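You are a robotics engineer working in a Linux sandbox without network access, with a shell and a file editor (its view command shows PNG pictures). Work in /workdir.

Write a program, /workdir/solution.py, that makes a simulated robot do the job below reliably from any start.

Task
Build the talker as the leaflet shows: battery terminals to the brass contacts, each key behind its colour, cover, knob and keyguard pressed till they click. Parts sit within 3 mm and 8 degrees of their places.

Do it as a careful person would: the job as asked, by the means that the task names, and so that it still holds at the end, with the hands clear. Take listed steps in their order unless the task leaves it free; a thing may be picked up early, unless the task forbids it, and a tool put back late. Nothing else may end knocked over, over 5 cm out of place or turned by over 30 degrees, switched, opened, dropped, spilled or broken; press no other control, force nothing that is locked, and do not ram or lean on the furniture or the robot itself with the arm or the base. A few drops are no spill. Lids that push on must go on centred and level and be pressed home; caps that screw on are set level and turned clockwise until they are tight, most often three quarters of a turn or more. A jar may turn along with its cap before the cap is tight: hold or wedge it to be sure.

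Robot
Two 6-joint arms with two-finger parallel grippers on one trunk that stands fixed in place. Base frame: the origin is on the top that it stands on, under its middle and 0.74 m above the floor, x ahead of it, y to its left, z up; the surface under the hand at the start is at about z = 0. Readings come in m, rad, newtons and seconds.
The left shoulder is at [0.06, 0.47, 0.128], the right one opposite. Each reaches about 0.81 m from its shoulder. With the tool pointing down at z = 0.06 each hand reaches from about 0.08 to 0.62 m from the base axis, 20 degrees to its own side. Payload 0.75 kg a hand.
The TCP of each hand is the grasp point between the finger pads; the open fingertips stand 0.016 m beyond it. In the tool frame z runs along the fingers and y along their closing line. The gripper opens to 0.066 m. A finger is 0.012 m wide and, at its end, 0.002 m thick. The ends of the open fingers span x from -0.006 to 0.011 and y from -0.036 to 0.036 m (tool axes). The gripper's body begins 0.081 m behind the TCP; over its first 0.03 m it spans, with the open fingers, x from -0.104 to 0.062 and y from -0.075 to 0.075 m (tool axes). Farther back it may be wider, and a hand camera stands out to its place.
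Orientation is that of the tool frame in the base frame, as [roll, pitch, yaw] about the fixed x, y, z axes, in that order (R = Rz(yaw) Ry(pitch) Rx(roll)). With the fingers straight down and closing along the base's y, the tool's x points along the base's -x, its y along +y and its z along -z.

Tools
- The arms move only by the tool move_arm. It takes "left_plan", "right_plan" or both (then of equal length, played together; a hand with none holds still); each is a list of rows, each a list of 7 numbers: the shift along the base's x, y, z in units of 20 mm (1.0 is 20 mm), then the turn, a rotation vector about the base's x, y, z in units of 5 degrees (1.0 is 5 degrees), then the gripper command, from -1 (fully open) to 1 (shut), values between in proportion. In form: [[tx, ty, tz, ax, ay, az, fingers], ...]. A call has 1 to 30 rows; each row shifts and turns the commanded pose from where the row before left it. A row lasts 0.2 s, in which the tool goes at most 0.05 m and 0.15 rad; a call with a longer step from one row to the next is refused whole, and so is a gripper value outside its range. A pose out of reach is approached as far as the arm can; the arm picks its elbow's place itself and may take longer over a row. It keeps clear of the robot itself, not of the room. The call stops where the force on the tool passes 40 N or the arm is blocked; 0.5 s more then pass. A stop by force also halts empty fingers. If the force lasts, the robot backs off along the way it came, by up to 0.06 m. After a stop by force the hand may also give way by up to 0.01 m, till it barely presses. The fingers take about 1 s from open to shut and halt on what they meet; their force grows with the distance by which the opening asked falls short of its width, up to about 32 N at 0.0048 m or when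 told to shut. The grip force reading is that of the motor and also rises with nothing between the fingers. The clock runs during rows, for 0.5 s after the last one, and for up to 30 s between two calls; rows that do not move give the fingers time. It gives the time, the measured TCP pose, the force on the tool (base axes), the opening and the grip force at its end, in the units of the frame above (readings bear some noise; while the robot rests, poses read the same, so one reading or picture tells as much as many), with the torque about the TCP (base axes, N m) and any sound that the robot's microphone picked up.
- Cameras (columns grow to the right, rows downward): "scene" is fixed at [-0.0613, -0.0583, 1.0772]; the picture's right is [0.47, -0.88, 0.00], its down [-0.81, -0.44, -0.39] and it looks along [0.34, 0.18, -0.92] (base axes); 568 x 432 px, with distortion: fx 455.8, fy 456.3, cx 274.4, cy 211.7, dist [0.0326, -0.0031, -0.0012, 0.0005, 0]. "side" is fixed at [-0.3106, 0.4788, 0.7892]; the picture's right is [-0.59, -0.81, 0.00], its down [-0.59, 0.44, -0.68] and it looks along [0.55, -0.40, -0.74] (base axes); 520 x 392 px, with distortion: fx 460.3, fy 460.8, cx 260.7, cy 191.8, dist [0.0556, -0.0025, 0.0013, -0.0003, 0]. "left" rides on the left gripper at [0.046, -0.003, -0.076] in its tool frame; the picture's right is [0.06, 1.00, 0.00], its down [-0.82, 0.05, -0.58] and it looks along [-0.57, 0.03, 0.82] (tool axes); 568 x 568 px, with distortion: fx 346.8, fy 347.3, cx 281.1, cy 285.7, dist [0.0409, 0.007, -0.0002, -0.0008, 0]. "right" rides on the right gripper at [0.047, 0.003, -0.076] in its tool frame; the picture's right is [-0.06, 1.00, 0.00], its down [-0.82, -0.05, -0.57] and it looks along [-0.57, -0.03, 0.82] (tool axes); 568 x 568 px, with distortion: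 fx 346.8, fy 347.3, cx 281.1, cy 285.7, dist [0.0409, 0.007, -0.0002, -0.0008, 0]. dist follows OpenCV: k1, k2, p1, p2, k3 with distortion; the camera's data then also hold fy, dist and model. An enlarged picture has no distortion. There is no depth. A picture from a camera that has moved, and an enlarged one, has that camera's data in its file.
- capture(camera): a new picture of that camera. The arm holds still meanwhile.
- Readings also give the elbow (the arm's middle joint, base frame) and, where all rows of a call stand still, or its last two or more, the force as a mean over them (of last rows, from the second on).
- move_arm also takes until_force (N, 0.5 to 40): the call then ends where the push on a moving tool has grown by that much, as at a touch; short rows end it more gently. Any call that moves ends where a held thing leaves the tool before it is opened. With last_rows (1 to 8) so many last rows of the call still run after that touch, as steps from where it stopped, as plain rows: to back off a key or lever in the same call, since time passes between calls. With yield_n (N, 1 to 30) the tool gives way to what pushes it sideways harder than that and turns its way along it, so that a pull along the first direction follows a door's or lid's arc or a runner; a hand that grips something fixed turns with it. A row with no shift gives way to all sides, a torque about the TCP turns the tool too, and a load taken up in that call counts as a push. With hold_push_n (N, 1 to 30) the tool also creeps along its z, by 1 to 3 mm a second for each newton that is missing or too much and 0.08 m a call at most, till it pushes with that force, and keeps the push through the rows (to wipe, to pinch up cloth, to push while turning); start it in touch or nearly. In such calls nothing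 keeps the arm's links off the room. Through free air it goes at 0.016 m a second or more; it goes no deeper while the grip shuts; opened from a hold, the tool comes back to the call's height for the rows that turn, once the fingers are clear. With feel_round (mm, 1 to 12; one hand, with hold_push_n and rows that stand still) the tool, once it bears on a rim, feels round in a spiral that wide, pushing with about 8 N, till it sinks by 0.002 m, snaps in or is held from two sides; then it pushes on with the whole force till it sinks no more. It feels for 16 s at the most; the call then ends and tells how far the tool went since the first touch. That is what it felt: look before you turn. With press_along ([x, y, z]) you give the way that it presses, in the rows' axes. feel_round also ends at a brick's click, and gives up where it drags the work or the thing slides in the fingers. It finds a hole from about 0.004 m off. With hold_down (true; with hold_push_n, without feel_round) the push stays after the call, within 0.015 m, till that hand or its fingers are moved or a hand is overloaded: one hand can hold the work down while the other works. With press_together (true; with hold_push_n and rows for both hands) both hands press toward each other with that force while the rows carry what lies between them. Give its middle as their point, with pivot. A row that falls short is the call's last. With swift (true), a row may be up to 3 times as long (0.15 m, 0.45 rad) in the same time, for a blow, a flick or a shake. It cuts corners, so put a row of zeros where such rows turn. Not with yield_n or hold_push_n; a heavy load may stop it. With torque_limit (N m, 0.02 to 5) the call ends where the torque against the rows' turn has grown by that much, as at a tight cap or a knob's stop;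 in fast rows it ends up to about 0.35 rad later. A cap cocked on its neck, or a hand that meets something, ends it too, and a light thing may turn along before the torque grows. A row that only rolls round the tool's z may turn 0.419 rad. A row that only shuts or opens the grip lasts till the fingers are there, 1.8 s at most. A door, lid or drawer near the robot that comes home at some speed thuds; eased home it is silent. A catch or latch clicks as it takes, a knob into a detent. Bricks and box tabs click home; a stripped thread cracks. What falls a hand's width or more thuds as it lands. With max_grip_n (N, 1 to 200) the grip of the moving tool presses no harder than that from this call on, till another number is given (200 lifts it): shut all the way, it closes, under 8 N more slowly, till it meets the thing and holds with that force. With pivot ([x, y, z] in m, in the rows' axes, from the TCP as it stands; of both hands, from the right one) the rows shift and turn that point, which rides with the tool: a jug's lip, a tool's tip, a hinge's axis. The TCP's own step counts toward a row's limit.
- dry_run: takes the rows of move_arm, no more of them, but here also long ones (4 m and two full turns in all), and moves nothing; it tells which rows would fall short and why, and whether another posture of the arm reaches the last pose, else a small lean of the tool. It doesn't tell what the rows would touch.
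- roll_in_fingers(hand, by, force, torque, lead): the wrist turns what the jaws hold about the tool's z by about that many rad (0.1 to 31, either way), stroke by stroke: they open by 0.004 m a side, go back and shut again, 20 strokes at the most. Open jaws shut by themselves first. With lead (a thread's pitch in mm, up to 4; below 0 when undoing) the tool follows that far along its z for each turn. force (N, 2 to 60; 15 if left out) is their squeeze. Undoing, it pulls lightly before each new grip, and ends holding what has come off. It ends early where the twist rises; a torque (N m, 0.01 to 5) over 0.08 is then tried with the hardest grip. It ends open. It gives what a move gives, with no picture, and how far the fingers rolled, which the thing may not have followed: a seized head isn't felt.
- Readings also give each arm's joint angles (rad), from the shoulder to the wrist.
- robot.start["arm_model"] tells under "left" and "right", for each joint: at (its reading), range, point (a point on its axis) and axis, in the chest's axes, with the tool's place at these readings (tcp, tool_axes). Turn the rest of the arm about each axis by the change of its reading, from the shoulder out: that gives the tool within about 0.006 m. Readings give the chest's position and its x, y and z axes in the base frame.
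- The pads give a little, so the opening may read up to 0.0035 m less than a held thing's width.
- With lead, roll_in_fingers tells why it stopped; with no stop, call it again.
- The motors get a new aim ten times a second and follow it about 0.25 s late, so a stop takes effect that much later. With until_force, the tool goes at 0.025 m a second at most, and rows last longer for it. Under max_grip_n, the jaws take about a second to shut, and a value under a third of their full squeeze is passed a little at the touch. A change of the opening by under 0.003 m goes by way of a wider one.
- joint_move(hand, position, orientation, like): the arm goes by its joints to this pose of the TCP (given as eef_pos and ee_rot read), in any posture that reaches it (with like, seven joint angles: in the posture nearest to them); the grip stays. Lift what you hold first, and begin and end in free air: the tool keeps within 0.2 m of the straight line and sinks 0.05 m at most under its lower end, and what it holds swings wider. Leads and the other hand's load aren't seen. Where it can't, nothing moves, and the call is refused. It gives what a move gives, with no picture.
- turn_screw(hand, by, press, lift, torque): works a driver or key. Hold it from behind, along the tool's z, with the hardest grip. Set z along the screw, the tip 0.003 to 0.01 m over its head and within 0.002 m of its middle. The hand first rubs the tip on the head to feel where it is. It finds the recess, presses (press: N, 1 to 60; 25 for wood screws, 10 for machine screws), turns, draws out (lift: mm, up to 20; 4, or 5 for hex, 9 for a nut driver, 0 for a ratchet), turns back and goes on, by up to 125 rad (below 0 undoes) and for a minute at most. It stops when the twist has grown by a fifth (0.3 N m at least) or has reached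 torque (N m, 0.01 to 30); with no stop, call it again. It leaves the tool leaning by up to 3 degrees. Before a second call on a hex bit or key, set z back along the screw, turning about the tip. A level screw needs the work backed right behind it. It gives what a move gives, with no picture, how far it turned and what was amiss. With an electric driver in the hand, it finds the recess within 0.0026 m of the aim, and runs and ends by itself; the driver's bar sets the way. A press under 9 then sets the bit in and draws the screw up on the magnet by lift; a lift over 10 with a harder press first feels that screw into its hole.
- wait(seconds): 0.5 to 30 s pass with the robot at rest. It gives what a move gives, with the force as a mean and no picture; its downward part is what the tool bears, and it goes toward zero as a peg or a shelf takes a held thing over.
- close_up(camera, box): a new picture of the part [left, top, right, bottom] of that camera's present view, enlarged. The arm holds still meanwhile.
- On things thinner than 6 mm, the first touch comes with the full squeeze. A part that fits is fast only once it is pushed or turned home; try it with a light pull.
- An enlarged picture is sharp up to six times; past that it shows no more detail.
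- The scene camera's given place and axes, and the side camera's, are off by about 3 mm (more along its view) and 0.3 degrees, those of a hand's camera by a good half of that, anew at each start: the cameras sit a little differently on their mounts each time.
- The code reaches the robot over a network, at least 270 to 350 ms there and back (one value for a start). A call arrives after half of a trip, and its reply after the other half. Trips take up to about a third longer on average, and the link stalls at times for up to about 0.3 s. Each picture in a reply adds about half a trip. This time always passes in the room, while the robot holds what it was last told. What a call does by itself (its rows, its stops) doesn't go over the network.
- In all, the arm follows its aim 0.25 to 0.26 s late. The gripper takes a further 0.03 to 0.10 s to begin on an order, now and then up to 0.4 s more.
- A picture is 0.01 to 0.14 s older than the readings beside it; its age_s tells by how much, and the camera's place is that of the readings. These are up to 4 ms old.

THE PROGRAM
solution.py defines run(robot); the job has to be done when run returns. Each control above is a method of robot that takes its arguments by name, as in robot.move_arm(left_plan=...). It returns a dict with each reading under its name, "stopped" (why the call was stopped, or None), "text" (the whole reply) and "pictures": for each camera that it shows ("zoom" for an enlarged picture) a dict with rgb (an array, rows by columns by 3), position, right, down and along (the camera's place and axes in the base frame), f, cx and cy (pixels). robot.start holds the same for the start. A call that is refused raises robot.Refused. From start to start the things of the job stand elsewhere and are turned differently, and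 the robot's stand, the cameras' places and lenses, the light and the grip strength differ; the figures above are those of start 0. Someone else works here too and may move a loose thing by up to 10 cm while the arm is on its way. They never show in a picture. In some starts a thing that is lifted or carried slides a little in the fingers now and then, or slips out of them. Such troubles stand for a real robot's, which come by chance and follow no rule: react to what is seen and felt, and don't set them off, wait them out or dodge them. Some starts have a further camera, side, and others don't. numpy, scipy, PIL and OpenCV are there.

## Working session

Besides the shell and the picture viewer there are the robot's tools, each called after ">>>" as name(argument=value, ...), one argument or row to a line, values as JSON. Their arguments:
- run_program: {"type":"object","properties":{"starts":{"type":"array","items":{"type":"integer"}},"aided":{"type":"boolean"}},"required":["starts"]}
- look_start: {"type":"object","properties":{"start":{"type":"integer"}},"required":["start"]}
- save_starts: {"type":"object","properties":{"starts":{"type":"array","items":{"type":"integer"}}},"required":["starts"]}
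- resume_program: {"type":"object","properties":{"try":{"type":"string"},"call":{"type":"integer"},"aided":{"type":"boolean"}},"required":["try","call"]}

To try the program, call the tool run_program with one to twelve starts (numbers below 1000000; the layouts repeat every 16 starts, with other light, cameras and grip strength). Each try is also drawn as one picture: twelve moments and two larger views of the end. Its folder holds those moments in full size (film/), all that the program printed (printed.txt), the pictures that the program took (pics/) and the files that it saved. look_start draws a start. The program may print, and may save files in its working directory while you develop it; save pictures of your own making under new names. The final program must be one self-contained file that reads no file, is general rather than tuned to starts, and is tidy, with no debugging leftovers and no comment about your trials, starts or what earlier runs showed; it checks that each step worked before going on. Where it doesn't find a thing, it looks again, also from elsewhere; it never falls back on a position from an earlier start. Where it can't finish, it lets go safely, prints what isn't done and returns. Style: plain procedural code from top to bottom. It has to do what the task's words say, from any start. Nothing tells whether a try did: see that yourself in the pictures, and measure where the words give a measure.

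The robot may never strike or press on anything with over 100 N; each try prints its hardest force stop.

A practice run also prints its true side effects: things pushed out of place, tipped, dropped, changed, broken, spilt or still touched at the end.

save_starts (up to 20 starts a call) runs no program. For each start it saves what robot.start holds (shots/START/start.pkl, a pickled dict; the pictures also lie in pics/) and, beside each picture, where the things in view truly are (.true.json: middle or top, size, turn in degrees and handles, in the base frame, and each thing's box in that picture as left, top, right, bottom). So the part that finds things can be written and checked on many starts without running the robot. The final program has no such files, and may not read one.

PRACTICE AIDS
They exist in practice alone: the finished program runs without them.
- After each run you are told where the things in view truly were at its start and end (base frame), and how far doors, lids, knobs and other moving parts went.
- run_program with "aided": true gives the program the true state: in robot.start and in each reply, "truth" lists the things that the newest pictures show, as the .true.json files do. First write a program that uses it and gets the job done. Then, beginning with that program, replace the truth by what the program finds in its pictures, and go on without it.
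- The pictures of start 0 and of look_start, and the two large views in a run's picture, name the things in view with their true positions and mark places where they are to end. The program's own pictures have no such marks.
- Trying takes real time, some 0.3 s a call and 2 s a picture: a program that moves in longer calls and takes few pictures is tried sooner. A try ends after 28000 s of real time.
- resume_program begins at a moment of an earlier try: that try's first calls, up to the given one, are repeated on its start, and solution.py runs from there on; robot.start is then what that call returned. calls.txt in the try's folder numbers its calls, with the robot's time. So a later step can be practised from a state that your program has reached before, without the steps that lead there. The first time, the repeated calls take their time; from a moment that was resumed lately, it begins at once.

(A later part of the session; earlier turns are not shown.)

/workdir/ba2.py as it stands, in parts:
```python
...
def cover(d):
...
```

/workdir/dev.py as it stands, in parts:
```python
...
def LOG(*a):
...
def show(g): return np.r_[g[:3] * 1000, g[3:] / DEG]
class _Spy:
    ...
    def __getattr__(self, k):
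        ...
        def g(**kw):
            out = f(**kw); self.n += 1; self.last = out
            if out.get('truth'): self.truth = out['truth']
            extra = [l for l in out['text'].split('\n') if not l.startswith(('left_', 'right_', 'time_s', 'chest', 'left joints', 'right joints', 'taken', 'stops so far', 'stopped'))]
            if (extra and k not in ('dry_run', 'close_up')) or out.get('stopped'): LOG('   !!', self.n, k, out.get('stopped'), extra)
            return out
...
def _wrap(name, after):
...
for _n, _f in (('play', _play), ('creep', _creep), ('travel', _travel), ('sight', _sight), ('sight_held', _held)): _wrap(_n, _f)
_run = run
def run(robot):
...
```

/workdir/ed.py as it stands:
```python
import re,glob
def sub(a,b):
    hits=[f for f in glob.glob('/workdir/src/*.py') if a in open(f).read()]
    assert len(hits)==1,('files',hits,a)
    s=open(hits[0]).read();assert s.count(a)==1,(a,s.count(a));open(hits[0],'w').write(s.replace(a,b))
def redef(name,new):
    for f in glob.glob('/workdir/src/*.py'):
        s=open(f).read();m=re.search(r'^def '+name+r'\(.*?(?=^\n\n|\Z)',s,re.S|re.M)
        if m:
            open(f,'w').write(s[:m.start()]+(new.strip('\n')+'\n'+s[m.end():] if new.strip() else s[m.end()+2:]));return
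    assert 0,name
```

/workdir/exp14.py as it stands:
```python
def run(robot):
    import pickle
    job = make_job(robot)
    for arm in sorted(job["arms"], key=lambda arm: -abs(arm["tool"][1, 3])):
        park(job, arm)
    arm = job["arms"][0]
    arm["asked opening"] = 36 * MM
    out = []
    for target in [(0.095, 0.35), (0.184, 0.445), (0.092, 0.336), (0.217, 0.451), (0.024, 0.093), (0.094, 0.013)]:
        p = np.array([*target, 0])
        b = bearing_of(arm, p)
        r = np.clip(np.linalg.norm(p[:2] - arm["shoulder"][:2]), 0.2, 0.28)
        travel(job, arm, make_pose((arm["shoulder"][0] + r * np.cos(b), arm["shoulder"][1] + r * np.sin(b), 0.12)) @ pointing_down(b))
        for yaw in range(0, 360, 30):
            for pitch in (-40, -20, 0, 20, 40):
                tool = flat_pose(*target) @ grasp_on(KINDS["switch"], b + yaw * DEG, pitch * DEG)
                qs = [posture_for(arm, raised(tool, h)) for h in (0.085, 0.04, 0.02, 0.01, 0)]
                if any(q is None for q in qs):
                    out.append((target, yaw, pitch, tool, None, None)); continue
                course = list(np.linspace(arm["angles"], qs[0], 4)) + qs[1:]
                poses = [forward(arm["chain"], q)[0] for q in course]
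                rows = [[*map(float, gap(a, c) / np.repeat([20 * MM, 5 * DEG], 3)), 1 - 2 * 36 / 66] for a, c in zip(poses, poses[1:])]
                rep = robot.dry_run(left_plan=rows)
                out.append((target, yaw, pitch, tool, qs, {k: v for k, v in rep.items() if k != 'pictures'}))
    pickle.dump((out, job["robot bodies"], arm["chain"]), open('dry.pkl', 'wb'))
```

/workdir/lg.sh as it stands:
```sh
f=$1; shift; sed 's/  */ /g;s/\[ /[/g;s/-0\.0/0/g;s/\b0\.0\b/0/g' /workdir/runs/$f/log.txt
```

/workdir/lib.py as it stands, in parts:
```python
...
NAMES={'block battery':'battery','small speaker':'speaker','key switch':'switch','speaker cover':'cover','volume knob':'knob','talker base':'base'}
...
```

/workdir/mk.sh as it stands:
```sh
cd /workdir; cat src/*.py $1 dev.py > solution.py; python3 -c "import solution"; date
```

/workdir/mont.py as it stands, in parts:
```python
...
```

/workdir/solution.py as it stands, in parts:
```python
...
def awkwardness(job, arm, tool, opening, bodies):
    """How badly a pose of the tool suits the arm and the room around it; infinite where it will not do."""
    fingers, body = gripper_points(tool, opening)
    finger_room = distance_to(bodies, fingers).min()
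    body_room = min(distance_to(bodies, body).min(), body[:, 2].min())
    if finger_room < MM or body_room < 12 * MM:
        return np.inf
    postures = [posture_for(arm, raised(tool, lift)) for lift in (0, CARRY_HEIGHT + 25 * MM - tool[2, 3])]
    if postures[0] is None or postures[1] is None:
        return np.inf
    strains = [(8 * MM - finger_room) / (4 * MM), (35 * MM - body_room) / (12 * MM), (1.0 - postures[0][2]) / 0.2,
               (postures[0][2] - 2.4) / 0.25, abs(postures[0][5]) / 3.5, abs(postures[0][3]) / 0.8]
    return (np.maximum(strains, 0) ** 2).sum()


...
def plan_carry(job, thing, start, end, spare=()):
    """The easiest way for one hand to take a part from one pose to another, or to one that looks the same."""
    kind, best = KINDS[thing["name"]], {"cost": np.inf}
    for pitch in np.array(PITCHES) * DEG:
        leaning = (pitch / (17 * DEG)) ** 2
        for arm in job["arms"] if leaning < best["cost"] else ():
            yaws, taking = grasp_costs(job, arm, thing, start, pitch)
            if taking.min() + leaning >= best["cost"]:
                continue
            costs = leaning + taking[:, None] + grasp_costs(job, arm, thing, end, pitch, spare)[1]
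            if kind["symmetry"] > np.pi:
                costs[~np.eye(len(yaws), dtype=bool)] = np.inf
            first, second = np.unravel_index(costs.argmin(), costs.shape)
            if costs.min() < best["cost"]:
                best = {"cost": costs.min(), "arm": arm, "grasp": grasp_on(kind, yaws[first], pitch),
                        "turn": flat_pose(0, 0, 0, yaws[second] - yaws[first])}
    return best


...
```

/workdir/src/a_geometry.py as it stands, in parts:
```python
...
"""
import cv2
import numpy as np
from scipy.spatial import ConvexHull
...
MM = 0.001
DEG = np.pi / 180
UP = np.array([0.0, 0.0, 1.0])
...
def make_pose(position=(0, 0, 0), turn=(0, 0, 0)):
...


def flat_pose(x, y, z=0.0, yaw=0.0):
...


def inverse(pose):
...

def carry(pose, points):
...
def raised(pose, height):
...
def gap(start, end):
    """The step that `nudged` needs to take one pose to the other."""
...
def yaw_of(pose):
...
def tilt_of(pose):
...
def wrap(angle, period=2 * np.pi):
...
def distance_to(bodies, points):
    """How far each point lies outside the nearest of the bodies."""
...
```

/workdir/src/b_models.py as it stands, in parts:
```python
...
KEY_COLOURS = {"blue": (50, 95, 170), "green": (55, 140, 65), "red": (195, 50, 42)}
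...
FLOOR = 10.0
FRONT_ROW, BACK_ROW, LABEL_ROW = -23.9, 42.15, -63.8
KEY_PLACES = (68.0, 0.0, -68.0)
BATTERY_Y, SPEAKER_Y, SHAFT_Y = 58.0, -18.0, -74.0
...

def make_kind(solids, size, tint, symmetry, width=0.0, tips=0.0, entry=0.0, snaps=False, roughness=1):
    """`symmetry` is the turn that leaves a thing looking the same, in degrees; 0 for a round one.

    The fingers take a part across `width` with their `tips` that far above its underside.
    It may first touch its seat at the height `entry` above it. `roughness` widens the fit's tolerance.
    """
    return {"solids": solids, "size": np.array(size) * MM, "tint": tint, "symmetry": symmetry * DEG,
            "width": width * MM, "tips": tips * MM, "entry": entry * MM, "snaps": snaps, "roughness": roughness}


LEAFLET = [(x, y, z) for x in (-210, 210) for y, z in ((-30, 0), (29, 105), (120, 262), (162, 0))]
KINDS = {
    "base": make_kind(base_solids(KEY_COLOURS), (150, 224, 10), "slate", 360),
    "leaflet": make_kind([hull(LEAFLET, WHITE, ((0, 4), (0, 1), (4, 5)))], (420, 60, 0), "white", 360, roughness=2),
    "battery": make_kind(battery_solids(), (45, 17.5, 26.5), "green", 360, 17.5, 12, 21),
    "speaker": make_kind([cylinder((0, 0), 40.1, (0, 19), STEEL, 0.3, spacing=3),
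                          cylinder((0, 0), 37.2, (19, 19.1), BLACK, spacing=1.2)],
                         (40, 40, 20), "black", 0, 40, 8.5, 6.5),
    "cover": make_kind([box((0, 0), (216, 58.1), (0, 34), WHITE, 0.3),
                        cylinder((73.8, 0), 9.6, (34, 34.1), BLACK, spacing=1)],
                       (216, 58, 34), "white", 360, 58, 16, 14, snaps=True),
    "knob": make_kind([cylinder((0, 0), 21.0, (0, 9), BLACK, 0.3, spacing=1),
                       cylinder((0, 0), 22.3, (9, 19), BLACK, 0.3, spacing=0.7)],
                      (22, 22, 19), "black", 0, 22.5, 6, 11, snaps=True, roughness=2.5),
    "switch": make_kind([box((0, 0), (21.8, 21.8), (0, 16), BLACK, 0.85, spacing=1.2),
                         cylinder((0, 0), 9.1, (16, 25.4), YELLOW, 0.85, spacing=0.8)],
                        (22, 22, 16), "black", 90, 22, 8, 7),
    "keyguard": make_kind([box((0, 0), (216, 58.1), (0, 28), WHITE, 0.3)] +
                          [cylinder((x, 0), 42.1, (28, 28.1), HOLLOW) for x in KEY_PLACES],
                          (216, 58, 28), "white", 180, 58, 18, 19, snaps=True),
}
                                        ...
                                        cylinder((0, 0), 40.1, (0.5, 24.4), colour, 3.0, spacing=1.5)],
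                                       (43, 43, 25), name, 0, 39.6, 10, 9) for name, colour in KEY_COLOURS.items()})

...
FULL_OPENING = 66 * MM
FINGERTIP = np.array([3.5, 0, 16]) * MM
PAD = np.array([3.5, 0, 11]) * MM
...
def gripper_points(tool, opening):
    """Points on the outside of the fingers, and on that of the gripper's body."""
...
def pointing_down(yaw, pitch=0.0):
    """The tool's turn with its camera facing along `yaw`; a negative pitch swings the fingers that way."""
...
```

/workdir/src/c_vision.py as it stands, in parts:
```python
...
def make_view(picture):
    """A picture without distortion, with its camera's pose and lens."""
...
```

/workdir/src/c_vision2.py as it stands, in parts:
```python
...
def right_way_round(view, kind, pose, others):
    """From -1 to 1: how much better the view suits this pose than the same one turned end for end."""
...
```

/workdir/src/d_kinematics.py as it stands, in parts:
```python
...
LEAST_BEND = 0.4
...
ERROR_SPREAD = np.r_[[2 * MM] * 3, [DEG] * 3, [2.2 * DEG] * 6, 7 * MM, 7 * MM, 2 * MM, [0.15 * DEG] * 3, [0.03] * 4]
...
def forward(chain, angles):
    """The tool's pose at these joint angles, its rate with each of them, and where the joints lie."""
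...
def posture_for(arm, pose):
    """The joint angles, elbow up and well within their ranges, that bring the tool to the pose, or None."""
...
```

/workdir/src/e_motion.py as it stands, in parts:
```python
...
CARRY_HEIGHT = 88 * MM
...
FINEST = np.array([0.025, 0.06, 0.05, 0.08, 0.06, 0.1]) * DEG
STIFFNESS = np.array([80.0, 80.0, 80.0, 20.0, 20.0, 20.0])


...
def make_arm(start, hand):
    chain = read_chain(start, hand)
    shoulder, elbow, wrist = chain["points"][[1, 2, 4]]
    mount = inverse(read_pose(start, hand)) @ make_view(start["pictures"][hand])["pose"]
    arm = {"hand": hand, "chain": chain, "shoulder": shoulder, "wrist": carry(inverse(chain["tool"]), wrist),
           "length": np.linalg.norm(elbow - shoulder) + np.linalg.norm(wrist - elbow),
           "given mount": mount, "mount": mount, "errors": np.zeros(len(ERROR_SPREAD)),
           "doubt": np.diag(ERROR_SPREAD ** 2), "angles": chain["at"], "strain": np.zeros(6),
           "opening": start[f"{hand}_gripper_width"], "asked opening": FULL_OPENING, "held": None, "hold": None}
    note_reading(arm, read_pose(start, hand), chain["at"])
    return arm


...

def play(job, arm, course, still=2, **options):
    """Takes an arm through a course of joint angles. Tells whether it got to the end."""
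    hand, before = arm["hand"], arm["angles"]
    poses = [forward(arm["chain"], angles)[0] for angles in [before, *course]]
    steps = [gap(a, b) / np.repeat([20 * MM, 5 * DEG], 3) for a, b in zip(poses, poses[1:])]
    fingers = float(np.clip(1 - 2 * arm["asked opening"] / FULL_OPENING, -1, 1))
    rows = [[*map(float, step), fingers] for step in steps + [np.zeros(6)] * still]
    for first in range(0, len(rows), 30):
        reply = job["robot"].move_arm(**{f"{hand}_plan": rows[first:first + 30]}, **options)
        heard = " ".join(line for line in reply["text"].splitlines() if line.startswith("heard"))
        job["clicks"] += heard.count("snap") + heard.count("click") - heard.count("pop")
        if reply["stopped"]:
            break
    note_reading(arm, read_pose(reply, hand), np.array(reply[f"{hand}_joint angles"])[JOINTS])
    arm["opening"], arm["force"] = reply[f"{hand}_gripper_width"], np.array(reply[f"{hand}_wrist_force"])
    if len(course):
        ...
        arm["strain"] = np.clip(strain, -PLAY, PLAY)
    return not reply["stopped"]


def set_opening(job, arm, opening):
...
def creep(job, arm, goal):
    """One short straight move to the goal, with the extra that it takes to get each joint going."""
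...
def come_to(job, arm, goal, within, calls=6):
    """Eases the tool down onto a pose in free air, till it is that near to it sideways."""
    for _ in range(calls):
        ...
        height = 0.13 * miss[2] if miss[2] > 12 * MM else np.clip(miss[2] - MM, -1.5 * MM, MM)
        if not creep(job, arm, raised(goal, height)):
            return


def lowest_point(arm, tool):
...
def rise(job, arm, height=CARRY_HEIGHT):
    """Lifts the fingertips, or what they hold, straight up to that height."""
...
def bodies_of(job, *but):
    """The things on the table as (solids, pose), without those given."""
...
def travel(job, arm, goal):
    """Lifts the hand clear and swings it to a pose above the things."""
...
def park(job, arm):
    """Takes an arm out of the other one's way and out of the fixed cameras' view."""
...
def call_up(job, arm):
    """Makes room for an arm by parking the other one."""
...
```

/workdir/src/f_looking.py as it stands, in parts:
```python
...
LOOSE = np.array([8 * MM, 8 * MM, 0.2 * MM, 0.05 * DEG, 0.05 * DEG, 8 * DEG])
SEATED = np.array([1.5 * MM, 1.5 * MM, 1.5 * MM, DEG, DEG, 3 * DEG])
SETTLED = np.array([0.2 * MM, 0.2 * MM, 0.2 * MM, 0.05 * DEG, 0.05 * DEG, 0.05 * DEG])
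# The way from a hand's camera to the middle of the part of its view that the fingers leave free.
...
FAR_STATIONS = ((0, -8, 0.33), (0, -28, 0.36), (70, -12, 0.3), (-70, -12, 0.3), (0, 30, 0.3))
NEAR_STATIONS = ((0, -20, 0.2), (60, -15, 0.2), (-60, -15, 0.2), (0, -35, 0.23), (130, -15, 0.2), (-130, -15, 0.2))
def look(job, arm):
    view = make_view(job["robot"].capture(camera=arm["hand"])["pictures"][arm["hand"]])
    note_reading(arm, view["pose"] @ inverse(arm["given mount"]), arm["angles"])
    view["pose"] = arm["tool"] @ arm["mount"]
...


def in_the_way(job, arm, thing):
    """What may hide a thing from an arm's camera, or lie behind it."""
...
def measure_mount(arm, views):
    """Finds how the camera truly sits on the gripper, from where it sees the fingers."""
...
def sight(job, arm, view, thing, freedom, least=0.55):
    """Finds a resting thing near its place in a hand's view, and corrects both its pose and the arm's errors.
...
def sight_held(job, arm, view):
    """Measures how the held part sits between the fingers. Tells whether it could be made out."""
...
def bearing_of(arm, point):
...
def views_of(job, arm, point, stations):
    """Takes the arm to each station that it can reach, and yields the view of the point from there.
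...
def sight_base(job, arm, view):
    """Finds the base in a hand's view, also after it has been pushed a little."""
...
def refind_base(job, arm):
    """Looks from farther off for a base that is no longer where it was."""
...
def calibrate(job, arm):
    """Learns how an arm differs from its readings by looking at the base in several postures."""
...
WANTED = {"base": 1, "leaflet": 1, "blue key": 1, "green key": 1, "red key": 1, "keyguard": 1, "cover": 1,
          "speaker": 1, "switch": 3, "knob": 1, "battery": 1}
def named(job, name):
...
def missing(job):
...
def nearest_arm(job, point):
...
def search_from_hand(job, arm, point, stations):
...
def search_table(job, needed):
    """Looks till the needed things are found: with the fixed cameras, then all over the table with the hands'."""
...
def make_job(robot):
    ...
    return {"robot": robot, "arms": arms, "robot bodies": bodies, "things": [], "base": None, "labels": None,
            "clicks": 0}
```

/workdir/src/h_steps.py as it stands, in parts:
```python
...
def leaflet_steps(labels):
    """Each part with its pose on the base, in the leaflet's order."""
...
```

```bash
cd /workdir && cat > src/g_planning.py <<'EOF'
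# ---------------------------------------------------------------- choosing grasps

PITCHES = np.array([0, -10, 10, -20, 20, -30, 30, -40, 40]) * DEG


def grasp_on(tips, yaw, pitch):
    """The tool's pose in the frame of a part that it holds with its tips at that height."""
    return make_pose((0, 0, tips + 5 * MM)) @ pointing_down(yaw, pitch) @ make_pose(-PAD)


def approach_opening(width):
    return min(width + 14 * MM, FULL_OPENING)


def leaning_cost(pitch):
    return (pitch / (17 * DEG)) ** 2


def awkwardness(job, arm, tool, opening, bodies):
    """How badly a pose of the tool suits the arm and the room around it; infinite where it will not do."""
    fingers, body = gripper_points(tool, opening)
    finger_room = distance_to(bodies, fingers).min()
    body_room = min(distance_to(bodies, body).min(), body[:, 2].min())
    if finger_room < MM or body_room < 12 * MM:
        return np.inf
    high = posture_for(arm, raised(tool, CARRY_HEIGHT + 30 * MM - tool[2, 3]))
    low = None if high is None or high[2] < LEAST_BEND + 0.3 else posture_for(arm, tool)
    if low is None or max(abs(low[5]), abs(high[5])) > 2.85:
        return np.inf
    # The robot keeps a wider berth of its own body, and judges it by its readings.
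    own_finger_room, own_body_room = (distance_to(job["robot bodies"], points).min()
                                      for points in gripper_points(forward(arm["chain"], low)[0], opening))
    strains = [(8 * MM - finger_room) / (4 * MM), (35 * MM - body_room) / (12 * MM),
               (16 * MM - own_finger_room) / (3 * MM), (38 * MM - own_body_room) / (7 * MM),
               (1.1 - high[2]) / 0.22, (low[2] - 2.4) / 0.25, abs(low[5]) / 3.5, abs(low[3]) / 0.8]
    strains += [2.5 - np.linalg.norm(gap(tool, failed)[3:]) / (16 * DEG) for failed in job["failed grasps"]
                if np.linalg.norm(gap(tool, failed)[:3]) < 20 * MM]
    return (np.maximum(strains, 0) ** 2).sum()


def bodies_near(job, pose, *but):
    return [body for body in bodies_of(job, *but) + job["robot bodies"]
            if distance_to([body], pose[None, :3, 3] + 0.08 * UP)[0] < 0.25]


def plan_carry(job, thing, start, end):
    """The easiest way for one hand to take a part from one pose to another, or to one that looks the same."""
    kind, best = KINDS[thing["name"]], {"cost": np.inf}
    # The keyguard is held so high up that a finger just fits between it and the fitted cover.
    beside = [cover for cover in named(job, "cover") if thing["name"] == "keyguard"]
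    around = [bodies_near(job, pose, thing, *beside) for pose in (start, end)]
    for rank, (width, tips, turns) in enumerate(kind["grips"]):
        yaws, opening = np.array(turns) * DEG, approach_opening(width * MM)
        unlike = np.abs(wrap(yaws - yaws[:, None], kind["symmetry"] or DEG)) > DEG
        for pitch, arm in itertools.product(PITCHES, job["arms"]):
            grasps = [grasp_on(tips * MM, yaw, pitch) for yaw in yaws]
            costs = np.where(unlike, np.inf, 2 * rank + leaning_cost(pitch))
            for pose, bodies in zip((start, end), around):
                if costs.min() < best["cost"]:
                    costs = costs.T + [awkwardness(job, arm, pose @ grasp, opening, bodies) for grasp in grasps]
            first, second = np.unravel_index(costs.argmin(), costs.shape)
            if costs.min() < best["cost"]:
                best = {"cost": costs.min(), "arm": arm, "grasp": grasps[first], "width": width * MM,
                        "turn": flat_pose(0, 0, 0, yaws[second] - yaws[first])}
    return best


def free_places(job, thing):
    """Poses on the table between the arms where a part could be set down, the roomiest first."""
    outline = KINDS[thing["name"]]["solids"][0]["edges"][::5, :3]
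    bodies, places = bodies_of(job, thing) + job["robot bodies"], []
    for x, y in itertools.product(np.arange(0.1, 0.45, 0.025), np.arange(-0.3, 0.31, 0.025)):
        pose = flat_pose(x, y, 0, yaw_of(job["base"]["pose"]) - np.pi / 2)
        room = distance_to(bodies, carry(pose, outline)).min()
        if room > 20 * MM and np.linalg.norm(gap(thing["pose"], pose) * np.repeat([1, 0.1], 3)) > 40 * MM:
            places.append((min(room, 50 * MM) - 0.15 * abs(y) - 0.05 * abs(x - 0.22), pose))
    chosen = []
    for _, pose in sorted(places, key=lambda place: -place[0]):
        if all(np.linalg.norm(gap(pose, other)[:3]) > 70 * MM for other in chosen):
            chosen.append(pose)
    return chosen


def plan_move(job, thing, seat):
    """Plans a part's way to its seat or, where that is very awkward, to a `stop` on the table on the way there."""
    best = plan_carry(job, thing, thing["pose"], seat)
    for stop in free_places(job, thing)[:8] if best["cost"] > 9 else ():
        first = plan_carry(job, thing, thing["pose"], stop)
        if first["cost"] + 4 < best["cost"]:
            cost = first["cost"] + 4 + plan_carry(job, thing, stop, seat)["cost"]
            best = min(best, {**first, "cost": cost, "stop": stop}, key=lambda plan: plan["cost"])
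        if best["cost"] < 7:
            break
    if best["cost"] == np.inf:
        raise RuntimeError(f"no hand can take the {thing['name']} to its place")
    return best


def plan_press(job, thing, opening):
    """The arm and the tool's pose in a fitted part's frame with which the fingertips best press on its top."""
    options, bodies = [], bodies_near(job, thing["pose"], thing)
    for pitch, yaw, arm in itertools.product(PITCHES[:7], (60, 90, 120, -60, -90, -120), job["arms"]):
        touch = make_pose((0, 0, KINDS[thing["name"]]["size"][2])) @ pointing_down(yaw * DEG, pitch) @ make_pose(-FINGERTIP)
        options.append((leaning_cost(pitch) + awkwardness(job, arm, thing["pose"] @ touch, opening, bodies), arm, touch))
    return min(options, key=lambda option: option[0])[1:]


EOF
python3 - <<'EOF'
from ed import *
sub('import cv2\nimport numpy','import itertools\n\nimport cv2\nimport numpy')
sub('''def make_kind(solids, size, tint, symmetry, width=0.0, tips=0.0, entry=0.0, snaps=False, roughness=1):''','''def make_kind(solids, size, tint, symmetry, grips=(), entry=0.0, snaps=False, roughness=1):''')
sub('''    The fingers take a part across `width` with their `tips` that far above its underside.
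    It may first touch its seat at the height `entry` above it. `roughness` widens the fit's tolerance.''','''    Each of its `grips`, the best first, is the width that the fingers close on, the height of their tips
    above its underside and the turns at which they can do so. A part may first touch its seat at the
    height `entry` above it. `roughness` widens the fit's tolerance.''')
sub('''"width": width * MM, "tips": tips * MM, "entry"''','''"grips": grips, "entry"''')
sub('''LEAFLET = [''','''ACROSS, SQUARELY, ANY_WAY = (0, 180), (0, 90, 180, 270), range(0, 360, 15)
LEAFLET = [''')
sub('''"green", 360, 17.5, 12, 21),''','''"green", 360, [(17.5, 12, ACROSS)], 21),''')
sub('''"black", 0, 40, 8.5, 6.5),''','''"black", 0, [(40, 8.5, ANY_WAY)], 6.5),''')
sub('''"white", 360, 58, 16, 14, snaps''','''"white", 360, [(58, 16, ACROSS)], 14, snaps''')
sub('''"black", 0, 22.5, 6, 11, snaps''','''"black", 0, [(22.5, 6, ANY_WAY)], 11, snaps''')
sub('''"black", 90, 22, 8, 7),''','''"black", 90, [(22, 8, SQUARELY), (9, 18, ANY_WAY)], 7),''')
sub('''"white", 180, 58, 18, 19, snaps''','''"white", 180, [(58, 20.5, ACROSS)], 19, snaps''')
sub('''(43, 43, 25), name, 0, 39.6, 10, 9) for name, colour in KEY_COLOURS.items()})''','''(43, 43, 25), name, 0, [(39.6, 10, ANY_WAY)], 9)
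              for name, colour in KEY_COLOURS.items()})''')
sub('''            "clicks": 0}''','''            "clicks": 0, "failed grasps": []}''')
sub('''STIFFNESS = np.array([80.0, 80.0, 80.0, 20.0, 20.0, 20.0])\n''','')
EOF
python3 -c "
import json,glob
print(glob.glob('shots/0/pics/*true*'));d=json.load(open(glob.glob('shots/0/pics/*scene*true*')[0]));print(str(d)[:500])"; ls *.py
```

```text
['shots/0/pics/000_side.true.json', 'shots/0/pics/000_scene.true.json', 'shots/0/pics/000_right.true.json', 'shots/0/pics/000_left.true.json']
{'time_s': 0.0, 'things': [{'name': 'block battery', 'centre': [0.297, 0.178, 0.013], 'size': [0.048, 0.018, 0.026], 'yaw': -71.0, 'tilt': 0, 'foot_top_z': [0.0, 0.027], 'box': [250, 217, 270, 229]}, {'name': 'small speaker', 'centre': [0.295, 0.305, 0.01], 'size': [0.04, 0.04, 0.02], 'yaw': 171.0, 'tilt': 0, 'foot_top_z': [0.0, 0.02], 'box': [208, 194, 224, 211]}, {'name': 'key switch', 'centre': [0.591, 0.237, 0.013], 'size': [0.022, 0.022, 0.026], 'yaw': -97.0, 'tilt': 0, 'foot_top_z': [0.0, 
ba.py
ba2.py
ba3.py
ba4.py
dev.py
ed.py
exp14.py
exp2.py
exp3.py
exp4.py
exp5.py
exp6.py
exp7.py
exp8.py
lib.py
mont.py
old_b_models.py
ortho.py
solution.py
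t1.py
t2.py
t3.py
t4.py
t5.py
t6.py
t7.py
t8.py
t9.py
vw.py
```

```bash
cd /workdir && cat > t10.py <<'EOF'
from lib import *
import sys
def truth_job(s,rng=None):
    st=pickle.load(open(f'shots/{s}/start.pkl','rb'))
    class R: start=st
    job=make_job(R);T={}
    for f in glob.glob(f'shots/{s}/pics/*true*'):
        for t in json.load(open(f))['things']: T[(t['name'],tuple(t['centre']))]=t
    for t in T.values():
        n=NAMES.get(t['name'],t['name']);yaw=t['yaw']*DEG+(np.pi/2 if n=='base' else 0)
        if rng is not None and n in('battery','switch'): yaw=rng.uniform(-np.pi,np.pi)
        pose=flat_pose(*t['centre'][:2],0,yaw)
        if n=='leaflet': pose=pose@flat_pose(0,-0.066)
        job['things'].append(dict(name=n,pose=pose,fitted=False,sense=1))
    job['base']=named(job,'base')[0]
    if rng is not None:
        for a in job['arms']: a['errors']=rng.normal(size=22)*ERROR_SPREAD*0.8
    return job
if __name__=='__main__':
  rng=np.random.default_rng(int(sys.argv[1])) if sys.argv[1]!='-' else None
  for s in map(int,sys.argv[2:]):
    job=truth_job(s,rng);t0=time.time();line=''
    for name,seat in leaflet_steps(['blue','green','red']):
        loose=[t for t in named(job,name) if not t['fitted']]
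        if not loose: line+=f' {name[:3]}:-';continue
        th=min(loose,key=lambda t:t['pose'][1,3])
        try:
            p=plan_move(job,th,job['base']['pose']@seat)
            if p['cost']>2: line+=f" {name[:3]}:{p['cost']:.1f}{p['arm']['hand'][0]}{180-round(tilt_of(p['grasp'])/DEG)}{'R' if 'stop' in p else ''}{'s' if p['width']<0.01 else ''}"
        except RuntimeError as e: line+=f' {name[:3]}:FAIL'
        th['pose'],th['fitted']=job['base']['pose']@seat,True
    print(s,f'{time.time()-t0:.0f}s',line,flush=True)
EOF
(python3 t10.py - 0 1 2 3 4 5 6 7 > o1.txt &  python3 t10.py - 8 9 10 11 12 13 14 15 > o2.txt; wait); cat o1.txt o2.txt
```

```text
0 10s  kno:2.7l20 swi:3.6l20s swi:4.1l20s blu:2.5r20
1 12s  kno:4.2l30 swi:2.8r10s
2 10s  spe:3.8l20 kno:4.2l30 swi:3.2l20
3 10s  kno:2.6l20 swi:2.6l10 blu:2.5r20
4 11s  spe:2.8l20 cov:2.1l20 kno:4.8l30 swi:2.9r20 swi:2.2l10
5 7s  spe:2.9l20 kno:4.8l30 swi:3.2r20 swi:2.0l10
6 8s  spe:2.7l10 kno:2.6l20 swi:2.6l10 blu:2.5r20
7 7s  kno:2.7l20 swi:2.6l10s blu:2.5r20Traceback (most recent call last):
  File "/workdir/t10.py", line 22, in <module>
    job=truth_job(s,rng);t0=time.time();line=''
  File "/workdir/t10.py", line 15, in truth_job
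    job['base']=named(job,'base')[0]
                ~~~~~~~~~~~~~~~~~^^^
IndexError: list index out of range
```

```bash
cd /workdir && head -12 t7.py | cut -c1-220; python3 - <<'EOF'
import json,glob
for s in range(16):
    T={}
    for f in glob.glob(f'/workdir/shots/{s}/pics/*true*'):
        for t in json.load(open(f))['things']: T[(t['name'],tuple(t['centre']))]=t
    print(s,len(T),[(k[1][:2],t['yaw']) for k,t in T.items() if 'base' in k[0]],end=' | ')
EOF
```

```text
from lib import *
import sys
ims=[]
for s in map(int,sys.argv[1:]):
    o,tr=pickle.load(open(glob.glob(f'runs/0[01][09]_start{s}/log.pkl')[0],'rb'));st=pickle.load(open(f'shots/{s}/start.pkl','rb'))
    v=join_tiles(st['pictures']['scene'],o['scene'],3);t0=time.time();bodies=[];out=f'=={s} '
    for n in ('base','leaflet','blue key','green key','red key','keyguard','cover','speaker','switch','knob','battery'):
        F=find_things(v,n,list(bodies),count=8 if KINDS[n]['tint']=='black' else 4);txt=''
        for f in F:
            T=[t for t in tr if NAMES.get(t['name'],t['name'])==n] or [dict(centre=f['pose'][:3,3]+1,yaw=0)]
            P=f['pose']@make_pose((0,0.066*(n=='leaflet'),0))
            t=min(T,key=lambda t:np.linalg.norm(np.array(t['centre'][:2])-P[:2,3]))
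0 13 [((0.317, 0.02), -90.0)] | 1 13 [((0.267, -0.03), -90.0)] | 2 13 [((0.267, -0.03), -90.0)] | 3 13 [((0.317, 0.02), -90.0)] | 4 12 [((0.317, -0.03), -90.0)] | 5 13 [((0.317, -0.03), -90.0)] | 6 13 [((0.317, 0.02), -90.0)] | 7 13 [((0.317, 0.02), -90.0)] | 8 11 [] | 9 13 [((0.267, -0.03), -90.0)] | 10 12 [] | 11 13 [((0.217, 0.02), -90.0)] | 12 13 [((0.317, 0.02), -90.0)] | 13 13 [((0.267, -0.03), -90.0)] | 14 13 [((0.267, -0.03), -90.0)] | 15 13 [((0.317, 0.02), -90.0)] | 
```

```bash
cd /workdir && python3 - <<'EOF'
s=open('t10.py').read()
s=s.replace("    for t in T.values():\n","    for f in glob.glob(f'runs/0[01][09]_start{s}/log.pkl'):\n        for t in pickle.load(open(f,'rb'))[1]:\n            if sum(k[0]==t['name'] for k in T)<WANTED[NAMES.get(t['name'],t['name'])]: T[(t['name'],tuple(t['centre']))]=t\n    for t in T.values():\n")
open('t10.py','w').write(s)
EOF
(python3 t10.py - 8 9 10 11 12 13 14 15 > o1.txt &  python3 t10.py 1 0 1 2 3 4 5 6 7 > o2.txt; wait); cat o1.txt o2.txt; (python3 t10.py 2 8 9 10 11 12 13 14 15 > o1.txt &  python3 t10.py 3 11 11 11 2 4 15 14 0 > o2.txt; wait); cat o1.txt o2.txt
```

```text
0 23s  kno:2.5l20 swi:3.0l20 swi:9.6l30s blu:2.3r20
1 8s  kno:4.2l30 swi:2.7r10s
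2 8s  spe:6.2l30 kno:4.6l30 swi:4.0l20s
3 7s  kno:2.4l20 swi:2.2l10 blu:2.1r20
4 8s  spe:2.7l20 cov:2.2l20 kno:5.0l30 swi:4.1r20 swi:2.2l10
5 9s  spe:3.7l20 cov:2.3l20 kno:5.0l30 swi:3.5r20s swi:2.1l10
6 6s  spe:2.7l10 kno:2.4l20 swi:2.1l10 blu:2.4r20
7 11s  kno:2.6l20 swi:2.4l10s blu:3.4r20
11 8s  bat:3.6l20
11 8s  bat:11.8r40
11 7s  bat:2.0l10
2 10s  spe:3.6l20 kno:3.8l20 swi:2.9l20
4 10s  spe:2.7l20 cov:2.0l20 kno:5.0l30 swi:2.7r10s swi:2.3l10
15 10s  kno:2.2l20 swi:3.6l10 swi:3.1l20 blu:2.2r20
14 7s  spe:2.0l10 kno:4.0l20
0 8s  kno:2.4l20 swi:3.3l10 swi:3.3l20 blu:2.3r20Traceback (most recent call last):
  File "/workdir/t10.py", line 25, in <module>
    job=truth_job(s,rng);t0=time.time();line=''
  File "/workdir/t10.py", line 18, in truth_job
    job['base']=named(job,'base')[0]
                ~~~~~~~~~~~~~~~~~^^^
IndexError: list index out of range
Traceback (most recent call last):
  File "/workdir/t10.py", line 25, in <module>
    job=truth_job(s,rng);t0=time.time();line=''
  File "/workdir/t10.py", line 18, in truth_job
    job['base']=named(job,'base')[0]
                ~~~~~~~~~~~~~~~~~^^^
IndexError: list index out of range
```

```bash
cd /workdir && grep -h "heard" runs/013_*/log.txt | sed 's/.*heard/heard/' | sort | uniq -c; cat > src/h_steps.py <<'EOF'
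# ---------------------------------------------------------------- taking, seating and pressing

def holds(arm):
    return arm["held"] is not None and arm["opening"] > 0.5 * arm["width"]


def let_go(job, arm, wider=8 * MM, overshoot=0.0):
    """Opens the fingers by so much, takes back a command that bears down, and lifts the hand clear."""
    arm["held"], arm["asked opening"] = None, min(max(arm["opening"], arm["width"]) + wider, FULL_OPENING)
    eased = arm["angles"] + np.linalg.pinv(forward(arm["chain"], arm["angles"])[1])[:, 2] * 0.5 * overshoot
    play(job, arm, [eased], still=4)
    rise(job, arm)


def pick(job, thing, plan):
    """Takes a part up. Tells whether the hand holds it."""
    arm, grasp = plan["arm"], plan["grasp"]
    call_up(job, arm)
    arm["asked opening"], arm["width"] = FULL_OPENING, plan["width"]
    tool = thing["pose"] @ grasp
    travel(job, arm, tool @ make_pose(UP * (CARRY_HEIGHT - lowest_point(arm, tool)) / tool[2, 2]))
    if not sight(job, arm, look(job, arm), thing, LOOSE):
        return False
    arm["asked opening"] = approach_opening(arm["width"])
    come_to(job, arm, raised(thing["pose"] @ grasp, 24 * MM), 4 * MM)
    if not sight(job, arm, look(job, arm), thing, LOOSE / 2):
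        return False
    come_to(job, arm, thing["pose"] @ grasp, 1.3 * MM)
    if np.linalg.norm(gap(arm["tool"], thing["pose"] @ grasp)[:3]) > 4.5 * MM:
        return False
    set_opening(job, arm, 0.0)
    if abs(arm["opening"] + 1.2 * MM - arm["width"]) > 3.2 * MM:
        let_go(job, arm, 12 * MM)
        return False
    arm["held"], arm["hold"], arm["taken from"] = thing, inverse(arm["tool"]) @ thing["pose"], thing["pose"]
    arm["hold"][1, 3] = 0
    rise(job, arm)
    if holds(arm):
        sight_held(job, arm, look(job, arm))
    return holds(arm)


def lower_in(job, arm, goal, till_click):
    """Lowers the tool along the upright line through the goal, till it is there, something clicks or it is stuck.

    Gives how far above the goal the tool has stopped, and how far the command has run on beyond it.
    """
    clicks, overshoot, height = job["clicks"], 0.0, gap(goal, arm["tool"])[2]
    for _ in range(14):
        step = 4 * MM if overshoot > 2 * MM else np.clip(height + 1.5 * MM, 3 * MM, 9 * MM)
        if not creep(job, arm, raised(goal, height - step)):
            return gap(goal, arm["tool"])[2], 0.0
        sunk, height = height - gap(goal, arm["tool"])[2], gap(goal, arm["tool"])[2]
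        overshoot = max(0.0, overshoot + step - sunk - MM)
        pressing = till_click and height < 5 * MM
        if job["clicks"] > clicks or height < (-5 * MM if till_click else MM):
            break
        if overshoot > (20 * MM if pressing else 9 * MM) or arm["force"][2] > (30 if pressing else 16):
            break
    return height, overshoot


def put_down(job, arm, place):
    """Sets the held part down on the table."""
    thing, goal = arm["held"], place @ inverse(arm["hold"])
    travel(job, arm, raised(goal, CARRY_HEIGHT - place[2, 3]))
    come_to(job, arm, raised(goal, 10 * MM), 3 * MM)
    let_go(job, arm, overshoot=lower_in(job, arm, goal, False)[1])
    thing["pose"] = place


def bring_over(job, arm, seat):
    """Carries the held part to just above its seat, looking at both on the way."""
    name, base = arm["held"]["name"], job["base"]
    # Straight above its seat the keyguard would hide the whole base.
    aside = flat_pose(45 * MM if name == "keyguard" else 0, 0, CARRY_HEIGHT - seat[2, 3])
    for _ in range(3):
        travel(job, arm, base["pose"] @ aside @ seat @ inverse(arm["hold"]))
        if not holds(arm):
            return
        view = look(job, arm)
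        sight_held(job, arm, view)
        if sight_base(job, arm, view):
            break
        refind_base(job, arm)
    if aside[0, 3]:
        come_to(job, arm, raised(base["pose"] @ seat @ inverse(arm["hold"]), aside[2, 3] - 10 * MM), 3 * MM)
    come_to(job, arm, raised(base["pose"] @ seat @ inverse(arm["hold"]), KINDS[name]["entry"] + 10 * MM), 2.5 * MM)


def insert(job, arm, seat):
    """Takes the held part to its seat on the base and lowers it in. Tells whether it got there."""
    name, clicks = arm["held"]["name"], job["clicks"]
    # A finger beside the keyguard has little room to the cover; that part is set down and pressed afterwards.
    kind, cramped = KINDS[name], name == "keyguard"
    bring_over(job, arm, seat)
    for shift in ((0, 0), (0, 0), (1, 0), (-1, 0), (0, 1), (0, -1)):
        if not holds(arm):
            return False
        view = look(job, arm)
        sight_held(job, arm, view)
        sight_base(job, arm, view)
        goal = job["base"]["pose"] @ flat_pose(*np.array(shift) * 1.2 * MM, 2.5 * MM * cramped) @ seat @ inverse(arm["hold"])
        come_to(job, arm, raised(goal, kind["entry"] + 3.5 * MM), 0.8 * MM)
        height, overshoot = lower_in(job, arm, goal, kind["snaps"] and not cramped)
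        LOG('SET', name, round(height * 1000, 1), round(overshoot * 1000, 1), job["clicks"] - clicks)
        if job["clicks"] > clicks or height < 3 * MM or not holds(arm):
            let_go(job, arm, 3.5 * MM if cramped else 8 * MM, overshoot)
            return True
        come_to(job, arm, raised(goal, kind["entry"] + 9 * MM), 2.5 * MM)
    raise RuntimeError(f"the {name} does not go in")


def press_home(job, thing):
    """Presses on a fitted part with the fingertips, which on the keyguard stand either side of the middle key."""
    opening = 60 * MM if thing["name"] == "keyguard" else 8 * MM
    arm, touch = plan_press(job, thing, opening)
    call_up(job, arm)
    arm["asked opening"] = FULL_OPENING
    travel(job, arm, raised(thing["pose"] @ touch, CARRY_HEIGHT - lowest_point(arm, thing["pose"] @ touch)))
    if not sight_base(job, arm, look(job, arm)):
        refind_base(job, arm)
        return
    arm["asked opening"] = opening
    come_to(job, arm, raised(thing["pose"] @ touch, 20 * MM), 2 * MM)
    height = lower_in(job, arm, thing["pose"] @ touch, True)
    LOG('PRESS', thing["name"], np.array(height) * 1000, arm["force"], job["clicks"])
    rise(job, arm)


def press_till_clicked(job, latched):
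    """Presses the parts that must latch, the newest first, till a click has been heard for each."""
    for thing in latched[::-1] * 2:
        if job["clicks"] < len(latched):
            press_home(job, thing)
    if job["clicks"] < len(latched):
        raise RuntimeError(f"the {latched[-1]['name']} does not click")


def is_seated(job, arm, thing, seat):
    """Looks whether a part sits in its place on the base. If it is seen askew there, that pose is noted."""
    thing["fitted"], askew = True, None
    for view in itertools.islice(views_of(job, arm, carry(job["base"]["pose"], seat[:3, 3]), NEAR_STATIONS), 3):
        thing["pose"] = job["base"]["pose"] @ seat
        if sight_base(job, arm, view) and (sight(job, arm, view, thing, SEATED, 0.6) or sight(job, arm, view, thing, ASKEW, 0.5)):
            miss = gap(job["base"]["pose"] @ seat, thing["pose"])
            LOG('SEATED', thing["name"], show(miss))
            if np.linalg.norm(miss[:3]) < 2.8 * MM and np.linalg.norm(miss[3:]) < 6 * DEG:
                return True
            askew = thing["pose"]
    thing["fitted"], thing["pose"] = False, thing["pose"] if askew is None else askew
    return False


def check_terminals(job, thing):
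    """Looks at the battery from its side to learn which end its terminals are at. Tells whether it is there."""
    point = thing["pose"][:3, 3]
    arm = nearest_arm(job, point)
    turn = wrap(yaw_of(thing["pose"]) + np.pi / 2 - bearing_of(arm, point), np.pi) / DEG
    stations = [(turn + aside, pitch, 0.2) for aside in (0, 35, -35, 180) for pitch in (-22, -8)]
    for view in views_of(job, arm, point, stations):
        if not sight(job, arm, view, thing, LOOSE, 0.4):
            return False
        sense = right_way_round(view, KINDS["battery"], thing["pose"], in_the_way(job, arm, thing))
        if abs(sense) > 0.3:
            thing["pose"] = thing["pose"] @ flat_pose(0, 0, 0, np.pi if sense < 0 else 0)
            return True
    return thing["sense"] > 0.3


def try_to_fit(job, thing, seat):
    """One go at taking a part to its seat. Tells whether it is known afterwards where the part lies."""
    if thing["name"] == "battery" and not check_terminals(job, thing):
        return False
    plan = plan_move(job, thing, job["base"]["pose"] @ seat)
    arm, seat = plan["arm"], seat @ plan["turn"]
    LOG('PLAN', thing["name"], round(plan["cost"], 2), arm["hand"], 180 - round(tilt_of(plan["grasp"]) / DEG), plan["width"] * 1000, "stop" in plan)
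    job["failed grasps"].append(thing["pose"] @ plan["grasp"])
    try:
        if not pick(job, thing, plan):
            return False
        if "stop" in plan:
            put_down(job, arm, plan["stop"] @ plan["turn"])
            return True
        if not insert(job, arm, seat):
            return False
        is_seated(job, arm, thing, seat)
    except RuntimeError as trouble:
        print(f"Trying again, as {trouble}.")
        LOG('TROUBLE', trouble)
        if holds(arm):
            put_down(job, arm, arm["taken from"])
    return True


def fit_part(job, name, seat):
    """Fits the loose part of that name that lies farthest to the right, and gives it."""
    job["failed grasps"] = []
    for _ in range(8):
        search_table(job, [name])
        thing = min((thing for thing in named(job, name) if not thing["fitted"]), key=lambda thing: thing["pose"][1, 3])
        if not try_to_fit(job, thing, seat):
            refind(job, thing)
        elif thing["fitted"]:
            return thing
    raise RuntimeError(f"the {name} could not be fitted")


# ---------------------------------------------------------------- the job

def seat_at(x, y, z=FLOOR, yaw=0):
    return flat_pose(x * MM, y * MM, z * MM, yaw * DEG)


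def leaflet_steps(labels):
    """Each part with its pose on the base, in the leaflet's order."""
    steps = [("battery", seat_at(BACK_ROW, BATTERY_Y + 1.7, yaw=-90)), ("speaker", seat_at(BACK_ROW, SPEAKER_Y)),
             ("cover", seat_at(BACK_ROW, 0, yaw=-90)), ("knob", seat_at(BACK_ROW, SHAFT_Y, 44.5))]
    steps += [("switch", seat_at(FRONT_ROW, y)) for y in sorted(KEY_PLACES)]
    steps += [(f"{label} key", seat_at(FRONT_ROW, y, 28)) for label, y in zip(labels, KEY_PLACES)]
    return steps + [("keyguard", seat_at(FRONT_ROW, 0, yaw=-90))]


def build_talker(job):
    for arm in sorted(job["arms"], key=lambda arm: -abs(arm["tool"][1, 3])):
        park(job, arm)
        measure_mount(arm, [make_view(job["robot"].start["pictures"][arm["hand"]]), look(job, arm)])
    search_table(job, ["base"])
    job["base"] = named(job, "base")[0]
    for arm in job["arms"][::-1]:
        calibrate(job, arm)
    LOG('labels', job["labels"], missing(job))
    if not job["labels"]:
        raise RuntimeError("the labels' colours cannot be made out")
    latched = []
    for name, seat in leaflet_steps(job["labels"]):
        thing = fit_part(job, name, seat)
        if KINDS[name]["snaps"]:
            latched.append(thing)
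        press_till_clicked(job, latched)


def run(robot):
    job = make_job(robot)
    try:
        build_talker(job)
        print("The talker is built.")
    except (RuntimeError, robot.Refused) as trouble:
        left = [name for name, count in WANTED.items()
                if KINDS[name]["grips"] and sum(thing["fitted"] for thing in named(job, name)) < count]
        print(f"The talker is not finished: {trouble}. Not fitted: {', '.join(left) or 'none'}.")
    for arm in sorted(job["arms"], key=lambda arm: not holds(arm)):
        try:
            if holds(arm):
                put_down(job, arm, arm["taken from"])
            park(job, arm)
        except (RuntimeError, robot.Refused) as trouble:
            print(f"The {arm['hand']} hand could not withdraw: {trouble}.")
EOF
python3 - <<'EOF'
from ed import *
sub('''        heard = " ".join(line for line in reply["text"].splitlines() if line.startswith("heard"))
        job["clicks"] += heard.count("snap") + heard.count("click") - heard.count("pop")
        if reply["stopped"]:
            break
''','''        listen(job, reply)
        if reply["stopped"]:
            break
''')
sub('''    return not reply["stopped"]
''','''    return not reply["stopped"] and "out of reach" not in reply["text"]
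''')
sub('''def play(job, arm, course, still=2, **options):''','''def listen(job, reply):
    """Keeps count of the latches that have taken and not come undone again."""
    heard = " ".join(line for line in reply["text"].splitlines() if line.startswith("heard"))
    job["clicks"] += heard.count("snap") + heard.count("click") - heard.count("pop")


def play(job, arm, course, still=2):''')
sub(''']}, **options)''',''']})''')
sub('''"held": None, "hold": None}''','''"force": np.zeros(3),
           "held": None, "hold": None, "width": 0.0, "taken from": None}''')
sub('''    view = make_view(job["robot"].capture(camera=arm["hand"])["pictures"][arm["hand"]])
''','''    reply = job["robot"].capture(camera=arm["hand"])
    listen(job, reply)
    view = make_view(reply["pictures"][arm["hand"]])
''')
sub('''        if not creep(job, arm, raised(goal, height)):
            return
''','''        if not creep(job, arm, raised(goal, height)) or (miss[2] > 0 and arm["force"][2] > 18):
            return
''')
sub('''SETTLED = ''','''ASKEW = np.array([5 * MM, 5 * MM, 4 * MM, 10 * DEG, 10 * DEG, 12 * DEG])
SETTLED = ''')
redef('refind','''
def refind(job, thing):
    """Forgets where a part was thought to be and looks for it, first around that place."""
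    point = thing["pose"][:3, 3] * (1, 1, 0)
    job["things"] = [other for other in job["things"] if other is not thing]
    for arm in job["arms"]:
        arm["held"] = None
    search_from_hand(job, nearest_arm(job, point), point, FAR_STATIONS)
    search_table(job, [thing["name"]])
''')
EOF
python3 - <<'EOF'
s=open('/workdir/dev.py').read()
s=s.replace("LOG('   !!', self.n, k, out.get('stopped'), extra)","LOG('   !!', self.n, k, out.get('stopped'), [e[:110] for e in extra])")
s=s.replace("_run = run","""def _refind(pre, out, job, thing, *a, **k):
    if pre is None: LOG('REFIND', job['robot'].n, thing['name'], thing['pose'][:3, 3] * 1000)
    else: LOG('FOUND', job['robot'].n, [t['pose'][:2, 3] * 1000 for t in named(job, thing['name']) if not t['fitted']])
def _refind_base(pre, out, job, *a, **k): LOG('REFIND BASE', job['robot'].n, job['base']['pose'][:2, 3] * 1000)
_wrap('refind', _refind); _wrap('refind_base', _refind_base)
_run = run""")
open('/workdir/dev.py','w').write(s)
EOF
cat > sm.sh <<'EOF'
for d in /workdir/runs/$1_start$2*; do echo "== $(basename $d)"; bash /workdir/lg.sh $(basename $d) | grep -v "^ creep\|^ travel\|^ sight.* True\|^ held.* True\|base False m 0.00 n 0" | sed "s/tool \[.*//;s/move_arm None//;s/(the readings.*//;s/^PLAN/\nP/;s/^SET [a-z ]*/SET /;s/^SEATED [a-z ]*/OK/;s/ False$//;s/\['heard: \(.*\)'\]/\1/;s/ hand out of reach.*can/ OOR/" | cut -c1-110 | awk '/^$/{print "";next}{printf "%s |",$0} END{print ""}' | cut -c1-600; done
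EOF
bash mk.sh
```

```text
      2 heard: pop']
      5 heard: snap']
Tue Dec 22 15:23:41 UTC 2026
```

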